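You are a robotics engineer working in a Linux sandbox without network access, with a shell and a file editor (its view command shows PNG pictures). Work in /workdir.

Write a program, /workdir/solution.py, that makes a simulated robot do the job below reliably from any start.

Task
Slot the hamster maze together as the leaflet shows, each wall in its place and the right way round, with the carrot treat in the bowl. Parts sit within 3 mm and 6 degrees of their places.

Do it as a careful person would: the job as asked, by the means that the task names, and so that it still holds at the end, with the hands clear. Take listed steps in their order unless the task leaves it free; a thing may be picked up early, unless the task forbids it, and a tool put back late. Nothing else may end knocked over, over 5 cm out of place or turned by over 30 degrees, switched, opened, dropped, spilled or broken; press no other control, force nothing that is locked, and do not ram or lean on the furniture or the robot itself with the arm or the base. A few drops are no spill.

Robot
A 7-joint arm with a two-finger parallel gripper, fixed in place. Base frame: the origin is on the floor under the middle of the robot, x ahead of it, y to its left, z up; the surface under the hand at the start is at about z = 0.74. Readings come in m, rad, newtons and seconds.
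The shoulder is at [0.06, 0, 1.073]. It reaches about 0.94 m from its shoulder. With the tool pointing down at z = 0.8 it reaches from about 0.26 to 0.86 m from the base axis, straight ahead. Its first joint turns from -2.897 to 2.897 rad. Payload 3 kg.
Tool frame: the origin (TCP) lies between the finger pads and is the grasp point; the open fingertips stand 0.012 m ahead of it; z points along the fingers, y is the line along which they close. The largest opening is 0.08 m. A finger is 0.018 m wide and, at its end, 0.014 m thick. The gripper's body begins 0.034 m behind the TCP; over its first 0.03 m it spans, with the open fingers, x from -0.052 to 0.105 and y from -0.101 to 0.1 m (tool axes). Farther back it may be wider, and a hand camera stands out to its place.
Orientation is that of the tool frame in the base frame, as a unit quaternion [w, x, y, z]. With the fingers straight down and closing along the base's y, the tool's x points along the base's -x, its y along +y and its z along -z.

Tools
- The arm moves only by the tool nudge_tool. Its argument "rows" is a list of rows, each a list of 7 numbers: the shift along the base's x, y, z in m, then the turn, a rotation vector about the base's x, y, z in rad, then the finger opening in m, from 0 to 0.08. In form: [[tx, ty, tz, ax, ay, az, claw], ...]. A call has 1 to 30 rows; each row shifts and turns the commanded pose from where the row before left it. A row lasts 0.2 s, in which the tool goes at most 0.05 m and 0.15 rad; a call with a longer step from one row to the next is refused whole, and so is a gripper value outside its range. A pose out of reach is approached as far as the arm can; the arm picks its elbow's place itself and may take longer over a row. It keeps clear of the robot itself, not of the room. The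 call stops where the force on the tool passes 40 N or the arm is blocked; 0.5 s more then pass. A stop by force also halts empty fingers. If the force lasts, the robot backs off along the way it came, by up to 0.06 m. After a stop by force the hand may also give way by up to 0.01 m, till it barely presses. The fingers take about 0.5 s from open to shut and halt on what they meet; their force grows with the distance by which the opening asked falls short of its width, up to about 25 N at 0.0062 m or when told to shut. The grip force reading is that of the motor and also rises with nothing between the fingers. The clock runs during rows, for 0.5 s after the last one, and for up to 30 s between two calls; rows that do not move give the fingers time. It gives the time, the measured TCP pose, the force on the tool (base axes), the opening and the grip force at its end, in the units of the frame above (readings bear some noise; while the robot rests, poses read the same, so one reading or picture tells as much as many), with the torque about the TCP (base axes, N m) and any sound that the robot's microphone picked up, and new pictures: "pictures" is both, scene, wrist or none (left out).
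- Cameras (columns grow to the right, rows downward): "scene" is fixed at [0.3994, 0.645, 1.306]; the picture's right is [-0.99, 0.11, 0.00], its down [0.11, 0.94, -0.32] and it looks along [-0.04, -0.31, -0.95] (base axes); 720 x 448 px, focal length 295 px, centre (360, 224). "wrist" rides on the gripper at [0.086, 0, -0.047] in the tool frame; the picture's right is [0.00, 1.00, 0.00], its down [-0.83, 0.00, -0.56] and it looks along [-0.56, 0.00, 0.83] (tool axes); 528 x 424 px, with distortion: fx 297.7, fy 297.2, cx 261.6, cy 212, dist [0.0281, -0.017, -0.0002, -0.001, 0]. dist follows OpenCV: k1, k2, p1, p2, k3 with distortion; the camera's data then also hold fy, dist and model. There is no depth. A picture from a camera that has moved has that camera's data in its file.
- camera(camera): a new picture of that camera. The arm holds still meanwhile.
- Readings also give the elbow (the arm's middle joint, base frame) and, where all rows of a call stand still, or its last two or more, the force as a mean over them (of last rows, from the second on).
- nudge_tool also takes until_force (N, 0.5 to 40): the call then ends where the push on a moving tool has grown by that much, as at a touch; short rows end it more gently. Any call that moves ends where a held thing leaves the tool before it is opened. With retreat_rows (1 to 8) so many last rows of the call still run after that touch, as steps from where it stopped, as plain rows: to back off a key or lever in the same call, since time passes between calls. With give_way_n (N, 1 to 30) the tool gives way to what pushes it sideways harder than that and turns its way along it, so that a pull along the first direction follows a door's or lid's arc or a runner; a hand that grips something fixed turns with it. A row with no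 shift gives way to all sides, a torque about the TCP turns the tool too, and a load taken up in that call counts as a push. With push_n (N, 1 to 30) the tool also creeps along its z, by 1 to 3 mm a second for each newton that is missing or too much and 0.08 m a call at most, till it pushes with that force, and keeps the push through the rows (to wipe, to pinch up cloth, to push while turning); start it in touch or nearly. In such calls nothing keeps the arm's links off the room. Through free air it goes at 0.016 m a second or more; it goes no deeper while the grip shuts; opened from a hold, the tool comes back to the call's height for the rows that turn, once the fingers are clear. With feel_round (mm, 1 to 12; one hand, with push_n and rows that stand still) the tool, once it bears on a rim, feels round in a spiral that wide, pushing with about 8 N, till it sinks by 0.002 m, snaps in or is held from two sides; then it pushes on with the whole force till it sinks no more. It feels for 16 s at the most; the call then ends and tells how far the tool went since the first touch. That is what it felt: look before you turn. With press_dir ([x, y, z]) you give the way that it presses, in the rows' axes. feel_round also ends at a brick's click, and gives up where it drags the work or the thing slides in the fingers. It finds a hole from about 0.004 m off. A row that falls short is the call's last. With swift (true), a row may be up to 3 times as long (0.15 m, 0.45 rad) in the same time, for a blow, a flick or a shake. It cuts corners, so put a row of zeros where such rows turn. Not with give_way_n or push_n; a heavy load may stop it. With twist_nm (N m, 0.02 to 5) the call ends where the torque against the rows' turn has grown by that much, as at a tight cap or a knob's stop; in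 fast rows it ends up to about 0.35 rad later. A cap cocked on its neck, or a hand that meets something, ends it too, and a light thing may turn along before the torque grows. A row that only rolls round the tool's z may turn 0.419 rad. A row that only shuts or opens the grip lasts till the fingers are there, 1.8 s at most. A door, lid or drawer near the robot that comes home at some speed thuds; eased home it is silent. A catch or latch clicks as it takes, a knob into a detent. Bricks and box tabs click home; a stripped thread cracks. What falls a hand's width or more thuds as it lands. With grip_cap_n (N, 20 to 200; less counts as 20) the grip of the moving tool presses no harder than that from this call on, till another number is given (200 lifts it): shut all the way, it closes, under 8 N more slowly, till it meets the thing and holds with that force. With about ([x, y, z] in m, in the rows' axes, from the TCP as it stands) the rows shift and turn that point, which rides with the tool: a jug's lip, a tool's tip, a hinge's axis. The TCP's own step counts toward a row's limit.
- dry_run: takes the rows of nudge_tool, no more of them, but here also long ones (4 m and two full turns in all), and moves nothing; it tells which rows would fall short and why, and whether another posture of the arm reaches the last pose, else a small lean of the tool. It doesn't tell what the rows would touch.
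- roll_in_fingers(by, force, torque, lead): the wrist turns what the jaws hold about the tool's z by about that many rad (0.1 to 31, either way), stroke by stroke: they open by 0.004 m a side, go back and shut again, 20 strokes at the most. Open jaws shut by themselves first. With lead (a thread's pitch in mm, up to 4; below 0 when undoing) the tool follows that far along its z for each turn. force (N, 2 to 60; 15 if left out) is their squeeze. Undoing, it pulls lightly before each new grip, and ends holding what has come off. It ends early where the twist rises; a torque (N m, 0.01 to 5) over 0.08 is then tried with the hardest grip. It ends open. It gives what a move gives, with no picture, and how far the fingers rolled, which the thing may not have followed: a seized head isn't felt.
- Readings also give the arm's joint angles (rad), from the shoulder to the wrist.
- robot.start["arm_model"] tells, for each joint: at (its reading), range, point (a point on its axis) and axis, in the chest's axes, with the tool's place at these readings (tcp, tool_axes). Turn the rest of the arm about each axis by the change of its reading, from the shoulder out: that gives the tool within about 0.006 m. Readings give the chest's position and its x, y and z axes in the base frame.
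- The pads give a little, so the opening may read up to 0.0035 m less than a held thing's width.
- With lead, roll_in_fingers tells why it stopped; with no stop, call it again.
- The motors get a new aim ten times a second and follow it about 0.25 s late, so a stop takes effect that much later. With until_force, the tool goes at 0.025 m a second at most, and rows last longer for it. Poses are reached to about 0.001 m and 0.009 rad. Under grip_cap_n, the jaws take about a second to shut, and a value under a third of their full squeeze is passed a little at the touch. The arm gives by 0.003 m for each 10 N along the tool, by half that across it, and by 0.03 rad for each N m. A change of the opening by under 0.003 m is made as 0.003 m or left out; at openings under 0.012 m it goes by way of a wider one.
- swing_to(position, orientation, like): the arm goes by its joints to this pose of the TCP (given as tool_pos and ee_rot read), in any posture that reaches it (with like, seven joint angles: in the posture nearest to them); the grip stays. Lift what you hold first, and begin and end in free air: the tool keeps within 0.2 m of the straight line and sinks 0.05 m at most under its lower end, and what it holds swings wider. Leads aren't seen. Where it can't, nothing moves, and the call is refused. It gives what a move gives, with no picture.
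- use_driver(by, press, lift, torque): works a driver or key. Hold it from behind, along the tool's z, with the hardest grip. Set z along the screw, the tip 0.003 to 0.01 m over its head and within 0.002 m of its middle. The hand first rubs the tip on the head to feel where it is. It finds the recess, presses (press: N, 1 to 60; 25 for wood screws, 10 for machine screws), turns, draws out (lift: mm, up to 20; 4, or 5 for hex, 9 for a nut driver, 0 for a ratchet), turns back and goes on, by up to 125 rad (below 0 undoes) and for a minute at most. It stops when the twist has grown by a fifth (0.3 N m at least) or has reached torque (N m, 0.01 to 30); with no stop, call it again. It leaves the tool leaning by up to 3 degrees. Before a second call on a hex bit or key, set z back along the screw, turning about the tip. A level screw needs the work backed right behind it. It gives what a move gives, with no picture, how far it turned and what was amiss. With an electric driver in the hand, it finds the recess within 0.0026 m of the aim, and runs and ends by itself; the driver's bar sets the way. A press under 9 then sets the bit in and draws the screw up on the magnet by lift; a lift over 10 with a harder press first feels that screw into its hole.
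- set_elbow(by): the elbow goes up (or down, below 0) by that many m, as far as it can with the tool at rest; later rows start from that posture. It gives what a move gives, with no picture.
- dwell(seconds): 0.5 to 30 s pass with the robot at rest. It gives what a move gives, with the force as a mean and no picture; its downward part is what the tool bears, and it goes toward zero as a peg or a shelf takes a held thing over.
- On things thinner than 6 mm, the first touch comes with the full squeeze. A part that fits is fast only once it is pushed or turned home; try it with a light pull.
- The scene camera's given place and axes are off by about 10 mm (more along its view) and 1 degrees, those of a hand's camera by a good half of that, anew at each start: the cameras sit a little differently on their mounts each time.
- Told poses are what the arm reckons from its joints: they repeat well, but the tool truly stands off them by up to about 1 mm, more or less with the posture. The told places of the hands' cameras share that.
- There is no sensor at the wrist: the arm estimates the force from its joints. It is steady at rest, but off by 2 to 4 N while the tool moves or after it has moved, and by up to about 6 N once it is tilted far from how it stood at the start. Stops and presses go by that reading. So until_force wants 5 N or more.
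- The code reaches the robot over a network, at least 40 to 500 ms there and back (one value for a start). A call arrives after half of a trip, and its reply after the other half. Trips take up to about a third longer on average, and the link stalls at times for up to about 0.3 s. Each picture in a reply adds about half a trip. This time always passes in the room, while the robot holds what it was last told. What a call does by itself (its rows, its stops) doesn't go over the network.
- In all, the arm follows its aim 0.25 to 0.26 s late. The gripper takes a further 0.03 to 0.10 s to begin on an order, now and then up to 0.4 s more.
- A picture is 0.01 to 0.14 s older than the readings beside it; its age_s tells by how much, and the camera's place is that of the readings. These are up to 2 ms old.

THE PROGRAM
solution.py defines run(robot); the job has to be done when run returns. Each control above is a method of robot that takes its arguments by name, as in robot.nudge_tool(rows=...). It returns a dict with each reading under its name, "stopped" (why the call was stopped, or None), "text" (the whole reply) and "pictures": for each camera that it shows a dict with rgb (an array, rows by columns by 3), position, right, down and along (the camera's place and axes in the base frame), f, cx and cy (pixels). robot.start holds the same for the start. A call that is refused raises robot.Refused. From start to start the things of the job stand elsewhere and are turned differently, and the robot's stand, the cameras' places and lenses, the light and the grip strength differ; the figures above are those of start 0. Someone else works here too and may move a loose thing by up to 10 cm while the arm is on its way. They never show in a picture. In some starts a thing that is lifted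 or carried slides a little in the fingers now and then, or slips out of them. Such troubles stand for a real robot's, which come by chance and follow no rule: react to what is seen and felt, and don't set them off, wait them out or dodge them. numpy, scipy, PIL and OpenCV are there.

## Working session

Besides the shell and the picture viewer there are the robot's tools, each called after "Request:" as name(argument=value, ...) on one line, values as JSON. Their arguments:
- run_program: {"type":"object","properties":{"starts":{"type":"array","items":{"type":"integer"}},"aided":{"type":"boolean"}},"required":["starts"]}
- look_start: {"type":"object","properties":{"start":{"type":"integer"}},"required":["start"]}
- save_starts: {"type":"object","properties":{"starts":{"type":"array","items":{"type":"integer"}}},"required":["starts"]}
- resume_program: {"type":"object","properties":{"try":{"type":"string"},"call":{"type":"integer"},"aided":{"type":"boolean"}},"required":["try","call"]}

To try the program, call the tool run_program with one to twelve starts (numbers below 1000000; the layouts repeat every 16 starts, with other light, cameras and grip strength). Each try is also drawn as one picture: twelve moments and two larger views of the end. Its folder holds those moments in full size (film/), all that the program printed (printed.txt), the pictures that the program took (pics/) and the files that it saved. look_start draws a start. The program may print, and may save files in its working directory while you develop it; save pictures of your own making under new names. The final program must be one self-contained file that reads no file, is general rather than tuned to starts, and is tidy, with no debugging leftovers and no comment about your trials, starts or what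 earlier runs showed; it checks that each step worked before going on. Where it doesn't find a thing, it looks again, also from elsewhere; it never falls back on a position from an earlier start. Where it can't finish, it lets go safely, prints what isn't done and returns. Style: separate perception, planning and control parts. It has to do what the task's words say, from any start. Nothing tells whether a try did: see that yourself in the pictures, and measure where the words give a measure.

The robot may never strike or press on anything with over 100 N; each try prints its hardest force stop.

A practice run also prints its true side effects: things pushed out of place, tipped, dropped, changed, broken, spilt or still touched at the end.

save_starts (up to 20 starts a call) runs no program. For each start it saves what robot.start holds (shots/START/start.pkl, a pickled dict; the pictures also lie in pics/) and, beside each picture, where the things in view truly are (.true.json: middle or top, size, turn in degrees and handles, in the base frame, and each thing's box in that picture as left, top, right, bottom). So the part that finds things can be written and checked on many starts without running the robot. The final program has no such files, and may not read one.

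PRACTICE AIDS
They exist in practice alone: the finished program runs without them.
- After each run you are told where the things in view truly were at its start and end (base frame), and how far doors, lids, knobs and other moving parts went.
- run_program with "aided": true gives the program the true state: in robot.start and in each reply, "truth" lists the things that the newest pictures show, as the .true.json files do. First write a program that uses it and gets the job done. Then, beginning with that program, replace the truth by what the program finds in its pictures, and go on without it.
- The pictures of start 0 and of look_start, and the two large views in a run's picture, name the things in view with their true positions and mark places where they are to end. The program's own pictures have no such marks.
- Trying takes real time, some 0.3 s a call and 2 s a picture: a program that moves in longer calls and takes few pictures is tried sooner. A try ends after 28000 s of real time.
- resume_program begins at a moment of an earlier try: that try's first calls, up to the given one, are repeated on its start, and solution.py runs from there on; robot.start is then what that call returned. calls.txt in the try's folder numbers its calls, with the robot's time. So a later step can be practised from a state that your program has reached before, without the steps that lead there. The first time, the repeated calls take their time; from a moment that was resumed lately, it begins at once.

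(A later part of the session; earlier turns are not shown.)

```bash
cd /workdir && ls runs/019_start28 && grep -n "DROP" runs/019_start28/log.txt && awk '/DROP 3/{f=1} f' runs/019_start28/log.txt | cut -c1-220 | head -120
```

```text
calls.txt
film
film.png
log.pkl
log.txt
pics
printed.txt
solution.py
11:>> DROP 0 call 272 pic 2
56:>> DROP 1 call 315 pic 17
111:>> DROP 2 call 374 pic 40
154:>> DROP 3 call 414 pic 53
>> DROP 3 call 414 pic 53
   #415 nudge t680 at[ -53.6 -217.5  233.3] off[-0.6 -0.3  0.1] [ 0.  -0.3 -0.1] F[ 0.5 -0.9 -1. ] gap 35.8 q3 -0.28 
   #417 nudge t683 at[  52.5 -217.3  233.6] off[-0.5 -0.1  0.4] [-0.1 -0.2 -0.3] F[ 0.7 -0.8  1.5] gap 35.8 q3 -0.71 
   #418 set_e t684 at[  52.3 -217.3  233.4] off[-0.6 -0.1  0.2] [-0.1 -0.2 -0.3] F[ 0.8 -0.6  0.4] gap 35.8 q3 -0.32  out of reach, approached as far as the arm can: row 1
   #420 nudge t687 at[ -62.6 -117.1  118.1] off[-0.8 -0.   0.2] [ 0.1 -0.1 -0.3] F[-1.1  1.   0.6] gap 35.8 q3 -0.13 
   #422 nudge t690 at[-12.2 -88.2 117.9] off[-0.9 -0.2 -0. ] [-0.2 -0.2  0.1] F[ 0.8 -0.4  0.3] gap 35.8 q3 0.04 
 locate pic56 0.62 c[  13.3 -105.3    6.8] yaw -88.4 roll 87.9 pitch -0.0
 found pic56 c[  13.3 -105.3    6.8] yaw -88.4 roll 87.9 pitch -0.0 TRUE c[  13.3 -105.1    6.1] yaw 88 tilt 88 z[-7. 20.]
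>> found c[  13.3 -105.3    6.8] yaw -88.4 roll 87.9 pitch -0.0 TRUE c[  13.3 -105.1    6.1] yaw 88 tilt 88 z[-7. 20.]
== red post (call 423)
 rake c[  13.3 -105.3    6.8] yaw -88.4 roll 87.9 pitch -0.0
 take c[-360.  -109.    44.5] yaw 0.0 roll 0.0 pitch -0.0 hold [  0.   0. 102.] lean -0 TRUE c[-359.4 -109.4   43.8] yaw 0 tilt 0 z[-16. 105.]
   #424 nudge t702 at[-360.7 -109.1  128.2] off[-0.7 -0.1  0.2] [ 0.  -0.3  0.1] F[-0.3  0.4  0.4] gap 31.7 q3 0.27 
   #426 nudge t703 at[-360.9 -110.3  115.2] off[-0.8 -0.5 -0.1] [ 0.  -0.3  0.1] F[ 0.6 -0.1 -0.8] gap 31.7 q3 0.27 
   #427 nudge t705 at[-361.4 -110.2   85.3] off[-1.2 -0.4  0. ] [ 0.  -0.3  0.1] F[-0.4 -0.8  0.6] gap 31.7 q3 0.21 
   #428 nudge t706 at[-361.4 -110.2   85.4] off[-1.2 -0.4  0.1] [ 0.  -0.3  0.1] F[-0.4 -0.6  0.7] gap 15.7 q3 0.21 
   #430 nudge t707 at[-360.7 -110.1  100.4] off[-0.5 -0.3  0.1] [ 0.  -0.3  0.1] F[-0.5 -0.8 -1.9] gap 15.7 q3 0.22 
   #431 nudge t713 at[-17.9 -96.1 165.6] off[-0.4 -0.6  0.3] [-0.  -0.2 -0. ] F[-0.6 -1.1  0.3] gap 15.7 q3 0.05 
  pic59 measure 0.70 True slid [ 0.1 -0.5 -0.4] [ 0.4 -0.   0. ]
  sight c[-17.4 -96.5 124.5] yaw 120.0 roll -0.5 pitch -0.1 TRUE c[-16.5 -96.7 125.1] yaw -29 tilt 1 z[ 64. 185.]
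   #433 nudge t717 at[-17.7 -95.2 144.1] off[-0.4 -0.7 -0.1] [-0.1  0.   0. ] F[0.1 0.4 0.9] gap 15.7 q3 0.05 
  pic60 measure 0.70 True slid [ 0.1 -0.3  0.2] [ 0.3 -0.2  0. ]
  sight c[-17.5 -95.8 102.4] yaw 120.0 roll 0.4 pitch -0.1 TRUE c[-17.2 -96.  103.1] yaw -29 tilt 0 z[ 43. 164.]
   #435 nudge t721 at[-17.9 -95.2 145.5] off[-0.5 -0.6  0.2] [ 0.2 -0.2  0.1] F[-1.3 -1.2 -0. ] gap 15.7 q3 0.05 
   #436 nudge t723 at[-17.8 -94.5 108.8] off[-0.4  0.1  0.3] [ 0.2 -0.2  0.1] F[-0.3  0.3 -0.1] gap 15.7 q3 -0.01 
   #437 nudge t727 at[   1.2 -155.8  108.4] off[-0.5 -0.  -0.1] [ 0.2 -0.2  0.1] F[-1.3  0.8 -1.1] gap 15.7 q3 -0.02  heard: thud, thud, thud
   #438 nudge t729 at[   0.8 -125.6  206.1] off[361.5 -16.3  78.3] [  0.2  -0.3 -30. ] F[-0.   0.6  1. ] gap 0.0 q3 -0.00 row 6: the held thing left the tool; the comm heard: thud
>> red post: it slipped out of the fingers
   #439 nudge t729 at[   0.8 -125.5  206.2] off[-0.1  0.1  0.1] [0. 0. 0.] F[0.1 0.6 1. ] gap 12.2 q3 -0.00 
   #440 nudge t730 at[   0.8 -125.6  206.2] off[-0.   0.   0.1] [-0.  0. -0.] F[0.1 0.6 1. ] gap 12.2 q3 -0.00  heard: thud, thud
   #441 nudge t733 at[ -52.9 -217.   233.2] off[ 0.1  0.2 -0. ] [ 0.1 -0.1 -0.2] F[-0.9 -0.1  0.7] gap 12.2 q3 0.19 
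   #443 nudge t736 at[  53.6 -217.   233.5] off[0.6 0.2 0.3] [ 0.   0.1 -0.2] F[ 0.9 -0.4  0.9] gap 12.2 q3 -0.17 
   #445 nudge t738 at[ 117.  -217.6  233.5] off[-0.1 -0.4  0.2] [-0.2  0.3 -0.2] F[-2.3 -0.6 -1.6] gap 12.2 q3 -0.07 
   #447 nudge t741 at[ 223.1 -217.   233.7] off[0.1 0.2 0.4] [ 0.2 -0.2  0.2] F[ 0.1 -1.2 -0.2] gap 12.2 q3 -0.29 
   #449 nudge t744 at[-52.9 -17.4 233.2] off[ 0.1 -0.2  0. ] [-0.1 -0.1  0. ] F[ 1.1 -0.4 -1.5] gap 12.2 q3 0.04 
   #451 nudge t747 at[ 53.1 -16.9 233.4] off[0.2 0.3 0.2] [0.1 0.1 0.1] F[1.1 1.  0. ] gap 12.2 q3 -0.02 
   #453 nudge t749 at[116.8 -17.4 233.2] off[-0.2 -0.2 -0. ] [ 0.1 -0.1 -0.1] F[-0.5  1.5 -0.8] gap 12.2 q3 -0.13 
   #455 nudge t752 at[222.6 -17.6 234. ] off[-0.4 -0.4  0.8] [-0.2 -0.2  0.2] F[ 0.8  0.6 -0.1] gap 12.2 q3 -0.07 
   #457 nudge t756 at[-273.1 -217.3  233.5] off[-0.2 -0.1  0.2] [0.1 0.2 0.2] F[-0.6 -0.4  1.4] gap 12.2 q3 0.48 
   #459 nudge t759 at[-167.1 -217.6  233. ] off[-0.1 -0.4 -0.3] [0.1 0.2 0. ] F[ 0.4  0.4 -0.4] gap 12.2 q3 0.09 
   #461 nudge t762 at[-272.1  -17.   232.9] off[ 0.9  0.2 -0.3] [0. 0. 0.] F[-0.6 -0.6 -0.5] gap 12.2 q3 0.24 
   #463 nudge t764 at[-166.5  -16.7  233.2] off[ 0.5  0.5 -0. ] [ 0.2  0.3 -0.1] F[-0.8 -0.8  1.2] gap 12.2 q3 0.28 
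   #465 nudge t769 at[ 327.7 -217.6  233.4] off[ 0.7 -0.4  0.1] [ 0.2 -0.1 -0.1] F[-1.3 -0.9  0.1] gap 12.2 q3 -0.12 
   #467 nudge t772 at[ 433.6 -216.8  233.3] off[0.6 0.4 0. ] [0.2 0.3 0. ] F[0.6 0.  0. ] gap 12.2 q3 -0.16 
   #469 nudge t774 at[328.  -16.3 233.5] off[1.  0.9 0.3] [ 0.2  0.1 -0.2] F[-1.1  0.5 -0.5] gap 12.2 q3 -0.17 
   #471 nudge t777 at[395.  -62.2 233.4] off[1.1 0.6 0.1] [ 0.1 -0.  -0.1] F[ 0.4 -1.3  0.4] gap 12.2 q3 -0.05 
   #473 nudge t783 at[-472.9 -217.4  232.7] off[ 0.1 -0.2 -0.5] [0.2 0.1 0.1] F[-0.5  0.1  0.3] gap 12.2 q3 0.67 
   #475 nudge t786 at[-366.8 -217.1  233.5] off[0.2 0.1 0.3] [ 0.4 -0.2 -0. ] F[ 0.3  2.  -0.4] gap 12.2 q3 0.59 
   #477 nudge t789 at[-472.6  -16.8  232.5] off[ 0.4  0.4 -0.7] [0.  0.  0.2] F[ 0.  -1.  -1.4] gap 12.2 q3 0.45 
   #479 nudge t791 at[-366.9  -16.8  233. ] off[ 0.1  0.4 -0.2] [0.3 0.1 0. ] F[ 1.1 -2.5  1.1] gap 12.2 q3 0.63 
>> red post: the red post was not found
   #481 nudge t793 at[-366.9  -16.8  232.9] off[ 0.1  0.4 -0.3] [0.3 0.1 0. ] F[ 1.1 -2.5  1.1] gap 24.0 q3 0.63 
   #482 nudge t794 at[-366.9  -16.8  232.9] off[ 0.1  0.4 -0.3] [0.3 0.1 0. ] F[ 1.1 -2.5  1.1] gap 24.0 q3 0.63 
>> fit False 
>> Not in place: red post, green post.
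```

```bash
cd /workdir && cat src/70_job.py
```

```text
# ----------------------------------------------------------------------------------------------
# The job
# ----------------------------------------------------------------------------------------------

FLOOR_VIEWS = [viewpoint((0, -0.02, 0), 0.30, 0, -10 * DEG), viewpoint((0.11, -0.04, 0), 0.27, 0, -25 * DEG),
               viewpoint((-0.11, -0.04, 0), 0.27, 0, -25 * DEG), viewpoint((0, -0.02, 0), 0.22, 90 * DEG),
               viewpoint((0, -0.02, 0), 0.22, -45 * DEG)]
RACK_VIEWS = {LONG: camera_at((-0.303, -0.09, 0.235)), CROSS: camera_at((0.14, 0.0, 0.195), -90 * DEG)}
OVERVIEWS = {shape: [viewpoint((x, 0.01, 0), 0.40, 0, lean * DEG, swing * DEG) for lean, swing in ((-3, 16), (-22, -16))]
             for shape, x in ((LONG, -0.15), (CROSS, 0.13))}
SEARCH_PLACES = np.array([(x, y, BOARD_Z) for y in (-0.15, 0.05) for x in (-0.22, 0.17, 0.0, -0.42, 0.38)])
ATTEMPTS = 12
SEATED = 0.0025


class Job:
    def __init__(self, robot):
        self.start = robot.start
        self.arm, self.reach = Arm(robot), Reach(robot.start)
        self.parts, self.done = leaflet_parts(), []
        self.survey = self.held = self.before = None
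        self.latest = {}
        for kind, frames in ((self.walls(LONG), RACKS[LONG]), (self.walls(CROSS), RACKS[CROSS]), (self.posts(), POST_STANDS)):
            for part, frame in zip(kind, frames):
                part.frame = frame

    def walls(self, shape):
        return [part for part in self.parts if isinstance(part, Wall) and part.shape is shape]

    def posts(self):
        return [part for part in self.parts if isinstance(part, Post)]

    def others(self, *parts):
        return [box for other in self.parts if other not in parts and other.frame is not None
                for box in other.boxes(other.frame)]

    def alike(self, post):
        return [wall_box(wall.shape, wall.frame, 0.002) for wall in self.walls(LONG) + self.walls(CROSS) if wall.colour == post.colour]

    def obstacles(self, part=None):
        return fixed_boxes() + self.others(part)

    # Getting about

    def travel(self, goal):
        """Goes up, across and down to a pose, over everything on the board.

        A post would roll off the table if it fell near the edge, so it is carried over the middle of the board.
        """
        arm, part = self.arm, self.held and self.held.part
        corners = [arm.aim, goal]
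        if isinstance(part, Post) and abs(goal[0, 3] - arm.aim[0, 3]) > 0.05:
            inner = [shifted(tool, max(-0.01 - tool[1, 3], 0) * EY) for tool in corners]
            corners[1:1] = [tool for tool in inner if self.reach.joints(at_height(tool, 0.22)) is not None]
        way = [tool for leg in pairwise(corners) for tool in self.reach.route(*leg, 0.015)]
        height = travel_height([arm.aim] + way, arm.opening, part.boxes(self.held.in_hand) if part else [], self.obstacles(part))
        corners = [at_height(tool, max(height, tool[2, 3])) for tool in corners]
        stopped = arm.move(corners[0], *(tool for leg in pairwise(corners) for tool in self.reach.route(*leg)), goal, rest=2)
        if stopped:
            raise Trouble(f"the arm was stopped on its way ({stopped})")
        arm.raise_elbow()

    def go_to_look(self, tools):
        """Goes to the first of these poses that can be reached, or near it."""
        for tool in tools:
            tool = self.reach.easy(tool)
            if tool is not None:
                return self.travel(at_height(tool, max(tool[2, 3], travel_height([tool], self.arm.opening, [], self.obstacles()))))
        raise Trouble("a place to look from is out of reach")

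    def look(self, part=None):
        return self.survey.sighted(self.survey.view(self.arm.look(), self.others(part)))

    def look_at(self, point, distance, yaw, part=None, swing=0.0):
        """A view of a point, with the wrist near a given yaw, from where nothing known is in the way if that can be."""
        tools = [viewpoint(point, distance, yaw + turn * DEG, lean * DEG, swing)
                 for lean in (0, -24) for turn in (0, 30, -30, 60, -60, 90, -90)]
        around = point + 0.01 * np.array([EX, -EX, EY, -EY])
        self.go_to_look(sorted(tools, key=lambda tool: hidden(self.others(part), tool @ MOUNT, around).sum()))
        return self.look(part)

    def look_twice(self, part, distance):
        point, yaw = apply(part.frame, part.middle), yaw_of(self.arm.aim)
        return [self.look_at(point, distance, yaw, part, swing * DEG) for swing in (-20, 20)]

    def overview(self, wall):
        """Two views of a wall's rack and of the maze, each time from the same places."""
        views = []
        for tool in OVERVIEWS[wall.shape]:
            self.go_to_look([tool])
            views.append(self.survey.view(self.arm.look(), self.others(wall)))
        self.latest = {wall.shape: views}
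        move = self.survey.follow_floor(views)
        for part in self.done:
            part.frame = move @ part.frame
        return [self.survey.sighted(view) for view in views]

    # Finding things

    def set_board(self, board):
        self.arm.frame = self.reach.board = board

    def find_maze_floor(self):
        arm = self.arm
        self.set_board(find_board([Picture(self.start["pictures"][name], arm.gap) for name in ("scene", "wrist")], arm.tool))
        pictures = []
        for tool in FLOOR_VIEWS:
            self.go_to_look([tool, FLOOR_VIEWS[0]])
            pictures.append(arm.look())
            if len(pictures) == 1:
                board, likeness = match_floor(pictures[0], arm.frame)
                self.set_board(board)
        self.survey = Survey(pictures, arm.frame, self.others())
        self.set_board(self.survey.board)

    def read_rack(self, shape):
        """Tells which wall stands where in a rack, and which way round."""
        self.go_to_look([RACK_VIEWS[shape]])
        view = self.look()
        walls, slots = self.walls(shape), RACKS[shape]
        colours = np.array([wall_colour(view, shape, slot) for slot in slots])
        misfit = np.linalg.norm(np.array([PAINTS[wall.colour] for wall in walls])[:, None] - colours, axis=2)
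        for wall, k in zip(walls, linear_sum_assignment(misfit)[1]):
            wall.frame = slots[k]
        for wall in walls:
            view.blockers = self.others(wall) + finger_boxes(view.tool, view.picture.gap, 0.001)
            frame, share = place_in_slot([view], shape, wall.frame)
            wall.frame = right_way_round(wall, view, frame)

    def read_stands(self):
        """Tells which post is in which stand."""
        self.go_to_look([viewpoint(np.mean([stand[:3, 3] for stand in POST_STANDS], axis=0) + 0.066 * EZ, 0.22)])
        view = self.look()
        redness = [hues(view.colours(apply(stand, POST_HEAD_Z * EZ))[0])[0] for stand in POST_STANDS]
        for post in self.posts():
            post.frame = POST_STANDS[(np.argmax if post.colour == "red" else np.argmin)(redness)]

    def find_small(self, part, near):
        """Looks for the bowl, the carrot or a post, first near a point and then all over the board."""
        locate = {Bowl: locate_bowl, Carrot: locate_carrot, Post: locate_post}[type(part)]
        for place in sorted(SEARCH_PLACES, key=lambda place: np.linalg.norm(place - near)):
            views = []
            for swing in (-12, 12) if isinstance(part, Post) else (0,):
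                self.go_to_look([viewpoint(place, 0.3 + 0.04 * isinstance(part, Post), swing=swing * DEG)])
                views.append(self.look(part))
            for spot in (head_spots(part, self.alike(part), *views) if isinstance(part, Post) else ground_spots(part, *views))[:3]:
                close = [self.look_at(spot, 0.18, 30 * DEG, part, swing * DEG) for swing in (-15, 15)]
                frame, share = locate(part, views + close, spot)
                if share > 0.4:
                    return frame
        return None

    def find_wall(self, wall, near):
        return None

    def find(self, part):
        """Finds a part again, beginning where it was last seen."""
        last, part.frame = part.frame, None
        near = SEARCH_PLACES[int(isinstance(part, Carrot))] if last is None else apply(last, part.middle)
        part.frame = self.find_wall(part, near) if isinstance(part, Wall) else self.find_small(part, near)
        if part.frame is None:
            raise Trouble(f"the {part.name} was not found")

    def check(self, part):
        """Looks whether a part is where it was left, and notes its pose. Returns whether it is."""
        if isinstance(part, Carrot):
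            bowl = self.parts[0]
            return carrot_in_bowl(part, self.look_at(part.frame[:3, 3], 0.16, yaw_of(self.arm.aim), part), bowl.frame)
        views = self.overview(part) if isinstance(part, Wall) else self.look_twice(part, 0.17)
        frame, share = confirm(part, views, part.frame)
        if share > 0.3:
            part.frame = frame
        return share > 0.3

    # Moving a part

    def take(self, part, hold):
        arm, self.latest = self.arm, {}
        arm.opening = open_width(part)
        self.travel(shifted(part.frame @ hold, 0.042 * EZ))
        if not isinstance(part, Wall):
            view = self.survey.view(arm.look(), self.others(part))
            if view.shows(box_points(part.boxes(part.frame)[-1], 0.005)).mean() > 0.8:
                frame, share = fit_pose(cues_of(part, [view]), [part.frame], (0.001, 0.001, 0.0003, 0, 0, 0), part.middle)
                if share < 0.3:
                    raise Trouble(f"the {part.name} is no longer where it was")
                part.frame = frame
                arm.move(shifted(frame @ hold, 0.030 * EZ), rest=0)
        if arm.lower((part.frame @ hold)[2, 3], pace=0.01):
            raise Trouble(f"the fingers met something at the {part.name}")
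        arm.grip(0.0)
        if not part.width / 2 < arm.gap < part.width + 0.007:
            raise Trouble(f"the {part.name} is not in the fingers")
        part.rest = as_held(part, part.frame, hold)
        self.held = follow(part, self.survey.view(arm.look(), []))
        arm.move(shifted(arm.aim, 0.015 * EZ), pace=0.008, rest=0)

    def sight_load(self):
        """Where the held part is now."""
        part = self.held.part
        if self.arm.gap < part.width / 2:
            raise Trouble("it slipped out of the fingers")
        view = self.survey.view(self.arm.look(), self.others(part))
        if not self.held.measure(view):
            raise Trouble("it slid in the fingers")
        frame = view.tool @ self.held.in_hand
        view.blockers += part.boxes(frame)
        over_floor = ground_level(frame[:3, 3]) == 0
        part.frame = self.survey.sighted(view, floor=over_floor, rails=not over_floor).tool @ self.held.in_hand
        return part.frame

    def bring(self, target, rounds):
        """Moves the held part to a pose, by sight."""
        arm = self.arm
        for _ in range(rounds):
            frame = self.sight_load()
            shift, turn = difference(target, frame)
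            if np.abs(shift[:2]).max() < 0.0003 and np.abs(turn).max() < 0.15 * DEG and abs(shift[2]) < 0.002:
                break
            if arm.move(shifted(turned(arm.aim, turn, frame[:3, 3]), shift), pace=0.015, rest=2, until_force=12):
                raise Trouble("it met something on its way")

    def work_in(self, goal, along, across, toward=0.0):
        """Rubs the held part to and fro under a light push so that it drops in. It ends shifted along by `toward`."""
        tool, yaw = self.arm.aim, 0.3 * across / 0.1 * isinstance(self.held.part, Wall)
        steps = [(0, across, 0), (along, 0, yaw), (0, -across, 0), (-along, 0, -yaw), (0, across / 2, 0), (0, 0, 0)]
        self.arm.rub([shifted(turned(tool, turn * EZ, goal[:3, 3]), goal[:3, :2] @ (x + toward, y)) for x, y, turn in steps], 5.0)

    def rises(self, goal):
        """How far each lower corner of the held part is above its place."""
        part = self.held.part
        if isinstance(part, Wall):
            return apply(inverse(goal) @ self.sight_load(), np.outer((-1, 1), part.shape.half * EX))[:, 2]
        return np.full(2, (self.arm.tool @ self.held.in_hand)[2, 3] - goal[2, 3])

    def sink(self, goal, entry):
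        """Pushes the held part down into its place for as long as it makes headway. Returns its corners' rises."""
        arm, part = self.arm, self.held.part
        force, rises = 9.0 if isinstance(part, Wall) else 6.0, np.full(2, np.inf)
        for _ in range(4):
            seated = (goal @ inverse(self.held.in_hand))[2, 3]
            if arm.aim[2, 3] < seated + 0.025 or not arm.lower(seated + 0.008, force):
                arm.lower(seated - 0.005, force, pace=0.002)
            before, rises = rises, self.rises(goal)
            if rises.max() < SEATED or isinstance(part, Post) or rises.sum() > before.sum() - 0.002:
                break
            if rises.max() < min(entry - 0.004, 0.025):
                self.work_in(goal, 0.0005, 0.0005)
            elif entry < 0.02 and np.ptp(rises) > 0.002:
                self.work_in(goal, 0.0005, 0.001, 0.0015 * np.sign(rises[0] - rises[1]))
            else:
                self.work_in(goal, 0.0012, 0.0015)
        return rises

    def seat(self, goal, entry):
        """Sets the held part, from above, into a place that it enters by `entry`. Returns the pose it has got to.

        A wall that sticks deep in the other walls' slits is left there, as drawing it out would lift them too.
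        """
        arm, part = self.arm, self.held.part
        hover = shifted(goal, (entry + 0.004) * EZ)
        for offset in np.array([(0, 0, 0), (0, 0, 0), (0, 0.7, 0), (0, -0.7, 0), (1, 0, 0), (-1, 0, 0)]) * MM:
            self.bring(hover @ pose(offset), 3)
            if isinstance(part, Carrot):
                arm.lower((goal @ inverse(self.held.in_hand))[2, 3])
                return goal
            rises = self.sink(goal, entry)
            if rises.max() < (SEATED if isinstance(part, Wall) else entry / 2):
                return goal
            if rises.max() < entry / 3:
                return shifted(goal, rises.max() * EZ)
            arm.move(shifted(arm.aim, (entry + 0.008 - rises.min()) * EZ), pace=0.01, rest=2)
        raise Trouble(f"the {part.name} does not go into its place")

    def press_home(self, wall):
        """Presses on a wall that stands too high in its place, near each end, and feels how high it is then."""
        arm, home, rises = self.arm, nearest_home(wall, self.survey.floor), []
        arm.grip(0.0)
        for along in (wall.shape.bays[0], wall.shape.bays[-1]):
            top = apply(home, (along, 0, wall.shape.height + FINGERTIP))
            rise = wall.frame[2, 3] - home[2, 3]
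            tool = min((tool_down(top, yaw * DEG) for yaw in range(-135, 180, 45)),
                       key=lambda tool: strain(shifted(tool, 0.004 * EZ), 0.0, self.obstacles(wall), self.reach)
                       + awkward(tool, self.reach))
            self.travel(shifted(tool, (rise + 0.02) * EZ))
            arm.lower(top[2] - 0.004, 12.0)
            arm.press(15.0)
            rises.append(arm.tool[2, 3] - top[2])
            arm.move(shifted(arm.aim, 0.02 * EZ), rest=0)
        wall.frame = shifted(home, max(*rises, 0.0) * EZ)

    def carry_over(self, goal, height):
        self.travel(shifted(goal, (height + SLIDE + 0.012) * EZ) @ inverse(self.held.in_hand))

    def release(self, frame):
        arm, self.held.part.frame, self.held = self.arm, frame, None
        arm.grip(arm.gap + 0.009)
        arm.move(shifted(arm.aim, 0.04 * EZ), pace=0.01, rest=0)

    def plan_home(self, part):
        candidates = [(cost, hold) for cost, hold in holds(part) if in_sight(part, hold)]
        return plan_carry(part, candidates, homes(part, self.survey.floor), self.obstacles(part), self.reach)

    def carry_home(self, part, hold, goal):
        self.take(part, hold)
        self.carry_over(goal, part.entry)
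        self.release(self.seat(goal, part.entry))

    def handy_slots(self, wall):
        """The free rack slots, first those from which a wall can be carried home."""
        return sorted(free_slots(wall, self.others(wall)),
                      key=lambda slot: (self.planned_at(wall, slot, self.plan_home) is None, np.linalg.norm(slot[:2, 3])))

    def rack(self):
        """Stands the held wall in the rack. It is first pressed on a rail, which sets it level in the fingers."""
        arm, wall, depth = self.arm, self.held.part, RAIL_Z - BOARD_Z
        hold = inverse(self.held.in_hand)
        for slot in self.handy_slots(wall):
            if strain(slot @ hold, wall.width + 0.009, self.obstacles(wall), self.reach) < np.inf:
                break
        else:
            raise Trouble(f"no slot can be reached with the {wall.name}")
        on_rail = slot @ pose((0, np.mean(RAIL_SIDES), depth))
        self.carry_over(on_rail, 0.02)
        arm.lower((on_rail @ hold)[2, 3] - 0.012, 6.0)
        arm.press(10.0)
        view = self.survey.view(arm.look(), [])
        wall.frame = on_rail
        self.held = follow(wall, view)
        arm.move(shifted(arm.aim, 0.008 * EZ), pace=0.008, rest=2)
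        self.seat(slot, depth)
        self.release(slot)
        frame, share = place_in_slot(self.look_twice(wall, 0.24), wall.shape, slot)
        if share < 0.3:
            raise Trouble(f"the {wall.name} does not stand in its slot")
        wall.frame = frame

    def set_down(self):
        """Lowers the held part where it is until it rests on something, and lets go."""
        arm = self.arm
        arm.lower((at_height(self.held.part.home, TABLE_Z) @ inverse(self.held.in_hand))[2, 3], 5.0)
        self.release(arm.tool @ self.held.in_hand)

    def let_go(self):
        """Frees the hand after a mishap. Returns whether the part's place is known afterwards."""
        arm, part = self.arm, self.held and self.held.part
        try:
            if part and arm.gap > part.width / 2:
                if isinstance(part, Wall):
                    self.rack()
                    return True
                self.carry_over(part.rest, part.entry)
                self.set_down()
        except Trouble as trouble:
            print(f"{part.name}: {trouble}")
            if self.held and arm.gap > part.width / 2:
                self.set_down()
        if self.held:
            part.frame, self.held = arm.tool @ self.held.in_hand, None
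        arm.grip(min(arm.gap + 0.012, 0.08))
        arm.move(at_height(arm.aim, max(arm.aim[2, 3], 0.16)))
        return False

    def planned_at(self, part, frame, plan):
        """The plan that there would be for a part if it were at another pose."""
        frame, part.frame = part.frame, frame
        result = plan(part)
        part.frame = frame
        return result

    def drag(self, part, plan):
        """Slides a part with one fingertip to a place for which there is a plan."""
        arm = self.arm
        for tool, shift in plan_drags(part, self.obstacles(part), self.reach):
            if self.planned_at(part, shifted(part.frame, shift), plan):
                break
        else:
            raise Trouble(f"the {part.name} can't be reached")
        arm.opening, self.latest = WIDE_OPEN, {}
        self.travel(shifted(tool, 0.025 * EZ))
        if arm.lower(tool[2, 3] - 0.008, 5.0):
            arm.rub([shifted(arm.aim, share * shift) for share in np.linspace(0.05, 1, 20)], 5.0)
        part.frame = shifted(part.frame, (arm.tool[:3, 3] - tool[:3, 3]) * (1, 1, 0))
        arm.move(shifted(arm.aim, 0.03 * EZ), pace=0.01, rest=0)

    def rake(self, part, plan):
        """Slides a small part to a place for which there is a plan, with a post that then goes back where it was."""
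        arm = self.arm
        post = min((post for post in self.posts() if post is not part),
                   key=lambda post: np.linalg.norm(post.frame[:3, 3] - part.frame[:3, 3]))
        obstacles = fixed_boxes() + self.others(part, post)
        rakes = list(islice(plan_rakes(part, post, obstacles, self.reach), 12))
        if not rakes:
            raise Trouble(f"the {part.name} can't be reached")
        hold, way, end = next((rake for rake in rakes if self.planned_at(part, rake[2], plan)), rakes[0])
        self.take(post, hold)
        self.carry_over(way[0], BOWL_HEIGHT)
        self.bring(shifted(way[0], (BOWL_HEIGHT + 0.01) * EZ), 2)
        if not arm.lower((way[0] @ inverse(self.held.in_hand))[2, 3]):
            arm.move(*(shifted(arm.aim, frame[:3, 3] - way[0][:3, 3]) for frame in way[1:]), pace=0.03, until_force=7)
            part.frame = end
        self.carry_over(post.rest, post.entry)
        self.release(self.seat(post.rest, post.entry + 0.002))

    def rearrange(self, part, plan):
        """Puts a part down anew as planned, or first slides it to where that can be done."""
        planned = plan(part)
        if planned:
            hold, goal = planned
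            self.take(part, hold)
            self.travel(shifted(goal @ inverse(self.held.in_hand), 0.015 * EZ))
            self.set_down()
        else:
            self.rake(part, plan)
        return False

    def rescue(self, wall):
        raise Trouble("no rescue yet")

    def advance(self, part):
        """Takes one step toward bringing a part home. Returns whether its place is known afterwards."""
        obstacles = self.obstacles(part)
        if isinstance(part, Wall) and above_home(part, self.survey.floor):
            self.press_home(part)
            return self.check(part)
        if isinstance(part, Wall) and slot_of(part) is None:
            return self.rescue(part)
        if isinstance(part, Bowl) and tilt(part.frame) > 50 * DEG:
            return self.rearrange(part, lambda bowl: plan_tipping(bowl, obstacles, self.reach))
        plan = self.plan_home(part)
        if plan:
            self.carry_home(part, *plan)
            return self.check(part)
        if isinstance(part, Post):
            places = [place for place in resting_places(part, obstacles) if self.planned_at(part, place, self.plan_home)]
            return self.rearrange(part, lambda post: plan_carry(post, holds(post), places, obstacles, self.reach))
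        if not isinstance(part, Wall):
            self.rake(part, self.plan_home)
            return False
        plan = plan_carry(part, holds(part), self.handy_slots(part)[:1], obstacles, self.reach)
        if not plan:
            raise Trouble(f"the {part.name} can't be reached")
        self.take(part, plan[0])
        self.rack()
        return True

    def fit(self, part):
        """Brings a part home, whatever happens to it on the way. Returns whether it is there."""
        if isinstance(part, Wall):
            self.before = self.latest.get(part.shape) or self.overview(part)
        known = part.frame is not None
        for _ in range(ATTEMPTS):
            try:
                if not known:
                    self.find(part)
                if at_home(part, self.survey.floor):
                    return True
                known = self.advance(part)
            except Trouble as trouble:
                print(f"{part.name}: {trouble}")
                known = self.let_go()
                if part.frame is None:
                    break
        return False

    def prepare(self):
        self.find_maze_floor()
        for shape in (CROSS, LONG):
            self.read_rack(shape)
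        self.read_stands()

    def build(self):
        self.prepare()
        for part in self.parts:
            if part not in self.done:
                if not self.fit(part):
                    break
                self.done.append(part)
        self.go_to_look(FLOOR_VIEWS)


def run(robot):
    job = Job(robot)
    try:
        job.build()
    except Trouble as trouble:
        print(trouble)
    left = [part.name for part in job.parts if part not in job.done]
    print(f"Not in place: {', '.join(left)}." if left else "The maze is complete.")
```

```bash
cd /workdir && cat src/10_base.py src/20_kit.py src/60_arm.py
```

```text
"""Slots the hamster maze together as its leaflet shows.

Parts of this file: the kit's geometry, perception, planning, control, and the job itself.
Lengths are in m. Poses are 4 x 4 matrices. The board frame has its origin in the middle of the
maze floor's top face, x along the grooves (toward the bowl's seat), y toward the leaflet, z up.
"""
from dataclasses import dataclass
from itertools import islice, pairwise, product
from typing import Callable

import cv2
import numpy as np
from scipy import ndimage
from scipy.optimize import least_squares, linear_sum_assignment
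from scipy.spatial.transform import Rotation

MM = 0.001
DEG = np.pi / 180
EX, EY, EZ = np.eye(3)


class Trouble(Exception):
    """A step did not work."""


def pose(position=(0, 0, 0), rotvec=(0, 0, 0)):
    result = np.eye(4)
    result[:3, :3] = cv2.Rodrigues(np.asarray(rotvec, float))[0]
    result[:3, 3] = position
    return result


def inverse(frame):
    result = np.eye(4)
    result[:3, :3] = frame[:3, :3].T
    result[:3, 3] = -frame[:3, :3].T @ frame[:3, 3]
    return result


def apply(frame, points):
    return np.asarray(points, float) @ frame[:3, :3].T + frame[:3, 3]


def shifted(frame, shift):
    return pose(shift) @ frame


def at_height(frame, z):
    return shifted(frame, EZ * (z - frame[2, 3]))


def turned(frame, rotvec, about):
    return pose(about, rotvec) @ pose(-np.asarray(about)) @ frame


def difference(to, start):
    """The shift and the rotation vector that lead from one pose to another."""
    return to[:3, 3] - start[:3, 3], Rotation.from_matrix(to[:3, :3] @ start[:3, :3].T).as_rotvec()


def unit(vectors):
    return vectors / np.maximum(np.linalg.norm(vectors, axis=-1, keepdims=True), 1e-12)


def axis_frame(origin, axis):
    """A frame with its z along the axis and its x level."""
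    level = unit(np.cross(EZ, axis) + 1e-6 * EX)
    frame = pose(origin)
    frame[:3, :3] = np.array([level, np.cross(axis, level), axis]).T
    return frame


@dataclass
class Box:
    frame: np.ndarray
    half: np.ndarray

    @staticmethod
    def between(low, high, frame=np.eye(4)):
        low, high = np.asarray(low, float), np.asarray(high, float)
        return Box(frame @ pose((low + high) / 2), np.abs(high - low) / 2)

    def distance(self, points):
        """Signed distance of the points from the box."""
        over = np.abs(apply(inverse(self.frame), points)) - self.half
        return np.linalg.norm(np.maximum(over, 0), axis=-1) + np.minimum(over.max(axis=-1), 0)

    def hides(self, eye, points):
        """Which of the sight lines from the eye to the points pass through the box."""
        back = inverse(self.frame)
        eye = apply(back, eye)
        ray = apply(back, points) - eye + 1e-12
        a, b = (-self.half - eye) / ray, (self.half - eye) / ray
        enter, leave = np.minimum(a, b).max(axis=-1), np.maximum(a, b).min(axis=-1)
        return (enter < leave) & (enter < 1) & (leave > 0)


# ----------------------------------------------------------------------------------------------
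# The kit and the hand
# ----------------------------------------------------------------------------------------------

TABLE_HEIGHT, TABLE_EDGE_Y = 0.74, -0.24
TABLE_Z, BOARD_Z, SEAT_Z, RAIL_Z = -0.025, -0.016, -0.012, -0.002
FLOOR_HALF = (0.141, 0.121)
BOARD_LOW, BOARD_HIGH = (-0.440, -0.179), (0.400, 0.151)
GROOVE_Y = (-0.079, -0.019, 0.041, 0.101)
GROOVE_HALF = (0.1333, 0.0022)
RAIL_SIDES = (0.0022, 0.0082)
BOWL_SEAT, BOWL_SEAT_RADIUS = (0.090, -0.049), 0.0153
POST_HOLES, POST_HOLE_RADIUS = {"green": (-0.126, -0.109), "red": (0.090, -0.109)}, 0.0042

MOUNT = np.array([[0, -0.8270, -0.5622, 0.0858],
                  [1, 0, 0, 0],
                  [0, -0.5622, 0.8270, -0.0478],
                  [0, 0, 0, 1]])
FINGERTIP, WIDE_OPEN = 0.012, 0.079


def finger_boxes(tool, gap, margin=0.0):
    """The fingers, which widen from their pads toward the hand."""
    boxes = []
    for side in (-1, 1):
        for outer, half_width, back, front in ((0.015, 0.009, -0.008, FINGERTIP), (0.021, 0.0105, -0.018, -0.008),
                                               (0.028, 0.0105, -0.045, -0.018)):
            boxes.append(Box.between((-half_width - margin, side * (gap / 2 - margin), back - margin),
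                                     (half_width + margin, side * (gap / 2 + outer + margin), front + margin), tool))
    return boxes


THICKNESS = 0.004
BOWL_RADIUS, BOWL_BORE, BOWL_FOOT, BOWL_HEIGHT = 0.017, 0.0138, 0.015, 0.027
CARROT_SIDE = 0.015
POST_HEIGHT, POST_RADIUS, POST_HEAD_RADIUS, POST_HEAD_SPAN = 0.121, 0.004, 0.008, (0.100, 0.112)
POST_HEAD_Z = np.mean(POST_HEAD_SPAN)

# Each paint as the logarithms of red to green and of blue to green.
PAINTS = {"blue": (-0.74, 0.51), "green": (-0.72, -0.67), "brown": (0.29, -0.66), "yellow": (0.35, -2.1),
          "white": (0.07, -0.13), "pink": (0.5, 0.02), "red": (1.6, -0.3)}
SHAFT_HUE = (0.4, -0.65)


@dataclass(frozen=True)
class WallShape:
    """A wall's own frame: origin in the middle of its lower edge, x along it, z up."""
    half: float
    height: float
    slots: tuple
    slot_span: tuple
    bays: tuple
    door_height: float
    rail_half: float


LONG = WallShape(0.133, 0.082, (-0.12, -0.06, 0.0, 0.06, 0.12), (0.042, 0.082), (-0.09, -0.03, 0.03, 0.09), 0.050, 0.125)
CROSS = WallShape(0.103, 0.070, (-0.09, -0.03, 0.03, 0.09), (0.0, 0.030), (-0.06, 0.0, 0.06), 0.038, 0.100)
RACKS = {LONG: [pose((-0.303, y, BOARD_Z)) for y in (-0.039, 0.011, 0.061, 0.111)],
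         CROSS: [pose((x, 0.016, BOARD_Z), 90 * DEG * EZ) for x in (0.185, 0.230, 0.275, 0.320, 0.365)]}
POST_STANDS = [pose((x, -0.109, BOARD_Z)) for x in (-0.360, -0.300)]


class Part:
    """A loose part. All its poses are in the board frame.

    `home` is where it belongs and `entry` how far it travels down into that place. `frame` is where it was last
    seen, or None while it is lost, and `rest` the place in a rack or stand that it came from. `middle` is a point
    in its own frame.
    """

    entry = -SEAT_Z

    def __init__(self, name, home):
        self.name, self.home = name, home
        self.frame = self.rest = None


class Bowl(Part):
    width, middle = 2 * BOWL_RADIUS, EZ * BOWL_HEIGHT / 2

    def boxes(self, frame):
        return [Box.between((-BOWL_FOOT, -BOWL_FOOT, 0), (BOWL_FOOT, BOWL_FOOT, BOWL_HEIGHT),
                            frame @ pose(rotvec=turn * EZ)) for turn in (0, 45 * DEG)]


class Carrot(Part):
    width, middle, entry = CARROT_SIDE, np.zeros(3), 0.006

    def boxes(self, frame):
        return [Box(frame, np.full(3, CARROT_SIDE / 2))]


class Post(Part):
    width, middle = 2 * POST_HEAD_RADIUS, EZ * POST_HEIGHT / 2

    def __init__(self, colour):
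        super().__init__(f"{colour} post", pose((*POST_HOLES[colour], SEAT_Z)))
        self.colour = colour

    def boxes(self, frame):
        neck = POST_HEAD_SPAN[0]
        return [Box.between((-r, -r, low), (r, r, high), frame)
                for r, low, high in ((POST_RADIUS, 0, neck), (POST_HEAD_RADIUS, neck, POST_HEIGHT))]


class Wall(Part):
    width = THICKNESS

    def __init__(self, colour, shape, line, doors=()):
        """`line` counts the grooves from the posts' side, or the long walls' slots from the left."""
        home = (pose((0, GROOVE_Y[line], SEAT_Z)) if shape is LONG else
                pose((LONG.slots[line], np.mean(GROOVE_Y), 0), 90 * DEG * EZ))
        super().__init__(f"{colour} {'long' if shape is LONG else 'cross'} wall", home)
        self.colour, self.shape, self.middle = colour, shape, EZ * shape.height / 2
        self.entry = -SEAT_Z if shape is LONG else SEAT_Z + LONG.height
        self.doors = np.array([bay in doors for bay in range(len(shape.bays))])
        self.symmetric = np.array_equal(self.doors, self.doors[::-1])

    def boxes(self, frame):
        return [wall_box(self.shape, frame)]


def wall_box(shape, frame, margin=0.0):
    return Box.between((-shape.half - margin, -THICKNESS / 2 - margin, 0),
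                       (shape.half + margin, THICKNESS / 2 + margin, shape.height + margin), frame)


def leaflet_parts():
    """The parts in the order of the leaflet's steps 2 to 7."""
    return [Bowl("bowl", pose((*BOWL_SEAT, SEAT_Z))), Carrot("carrot", pose((*BOWL_SEAT, SEAT_Z + BOWL_HEIGHT + 0.002))),
            Wall("blue", LONG, 2, (0, 2)), Wall("brown", LONG, 3),
            Wall("green", LONG, 0, (0,)), Wall("yellow", LONG, 1, (1, 3)),
            Wall("white", CROSS, 2, (0, 2)), Wall("red", CROSS, 1, (0, 1, 2)), Wall("brown", CROSS, 0),
            Wall("brown", CROSS, 4), Wall("pink", CROSS, 3, (1, 2)),
            Post("red"), Post("green")]


def fixed_boxes():
    """The table, the board, the maze floor, the racks' rails and the posts' stands."""
    boxes = [Box.between((-0.7, TABLE_EDGE_Y, -0.1), (0.7, 0.5, TABLE_Z)),
             Box.between((*BOARD_LOW, -0.1), (*BOARD_HIGH, BOARD_Z)),
             Box.between((-FLOOR_HALF[0], -FLOOR_HALF[1], -0.1), (*FLOOR_HALF, 0))]
    boxes += [Box.between((-shape.rail_half, -RAIL_SIDES[1], 0), (shape.rail_half, RAIL_SIDES[1], RAIL_Z - BOARD_Z), frame)
              for shape, frames in RACKS.items() for frame in frames]
    return boxes + [Box.between((-0.010, -0.010, 0), (0.010, 0.010, RAIL_Z - BOARD_Z), frame) for frame in POST_STANDS]


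def ground_level(point):
    if np.all(np.abs(point[:2]) < FLOOR_HALF):
        return 0.0
    return BOARD_Z if np.all((point[:2] > BOARD_LOW) & (point[:2] < BOARD_HIGH)) else TABLE_Z


def on_table(point):
    return abs(point[0]) < 0.6 and TABLE_EDGE_Y - 0.02 < point[1] < 0.25


def tilt(frame):
    return np.arccos(np.clip(frame[2, 2], -1, 1))


# ----------------------------------------------------------------------------------------------
# Control
# ----------------------------------------------------------------------------------------------

class Arm:
    """Moves the tool. Poses and forces are in `frame`: the base frame at first, later the board's."""

    def __init__(self, robot):
        self.robot, self.reply = robot, robot.start
        self.frame = np.eye(4)
        self.commanded = tool_pose(self.reply)
        self.opening = min(self.reply["finger_gap"], 0.08)

    @property
    def tool(self):
        return inverse(self.frame) @ tool_pose(self.reply)

    @property
    def aim(self):
        return inverse(self.frame) @ self.commanded

    @property
    def force(self):
        return self.frame[:3, :3].T @ self.reply.get("mean force", self.reply["contact_force"])

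    @property
    def gap(self):
        return self.reply["finger_gap"]

    @property
    def joints(self):
        return np.array(self.reply["joint angles"])

    def move(self, *poses, pace=0.04, turn=0.14, rest=1, **options):
        """Goes straight through the poses at up to `pace` m a row. Returns why it was stopped, or None."""
        rows = []
        for target in poses:
            shift, rotvec = difference(self.frame @ target, self.commanded)
            count = max(1, int(np.ceil(max(np.linalg.norm(shift) / pace, np.linalg.norm(rotvec) / turn))))
            shares = np.r_[0.5, np.ones(count - 1), 0.5] / count if count > 1 else [1.0]
            rows += [[*(share * shift), *(share * rotvec), self.opening] for share in shares]
            self.commanded = self.frame @ target
        rows = np.array(rows + [[0] * 6 + [self.opening]] * rest, float)
        for part in np.array_split(rows, -(-len(rows) // 30)):
            self.reply = self.robot.nudge_tool(rows=part.tolist(), **options)
            stopped = self.reply["stopped"] or ("out of reach" if "out of reach" in self.reply["text"] else None)
            if stopped:
                self.commanded = tool_pose(self.reply)
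                if "left the tool" in stopped:
                    raise Trouble("it slipped out of the fingers")
                return stopped
        return None

    def lower(self, z, force=6.0, pace=0.005):
        """Goes straight down to a height, or until the tool meets something. Returns whether it met something."""
        return bool(self.move(at_height(self.aim, z), pace=pace, until_force=force))

    def rub(self, poses, force):
        """Goes through the poses while it presses down with a steady force."""
        self.move(*poses, push_n=force, press_dir=[0, 0, -1], rest=2)
        self.commanded = tool_pose(self.reply)

    def press(self, force):
        self.rub([self.aim] * 8, force)

    def grip(self, opening, **options):
        self.opening = opening
        self.move(rest=1, **options)

    def raise_elbow(self):
        """Brings the elbow back up if it has wandered to one side."""
        if abs(self.joints[2]) > 0.7:
            self.reply = self.robot.set_elbow(by=0.2)

    def look(self, camera="wrist"):
        return Picture(self.robot.camera(camera=camera)["pictures"][camera], self.gap)
```

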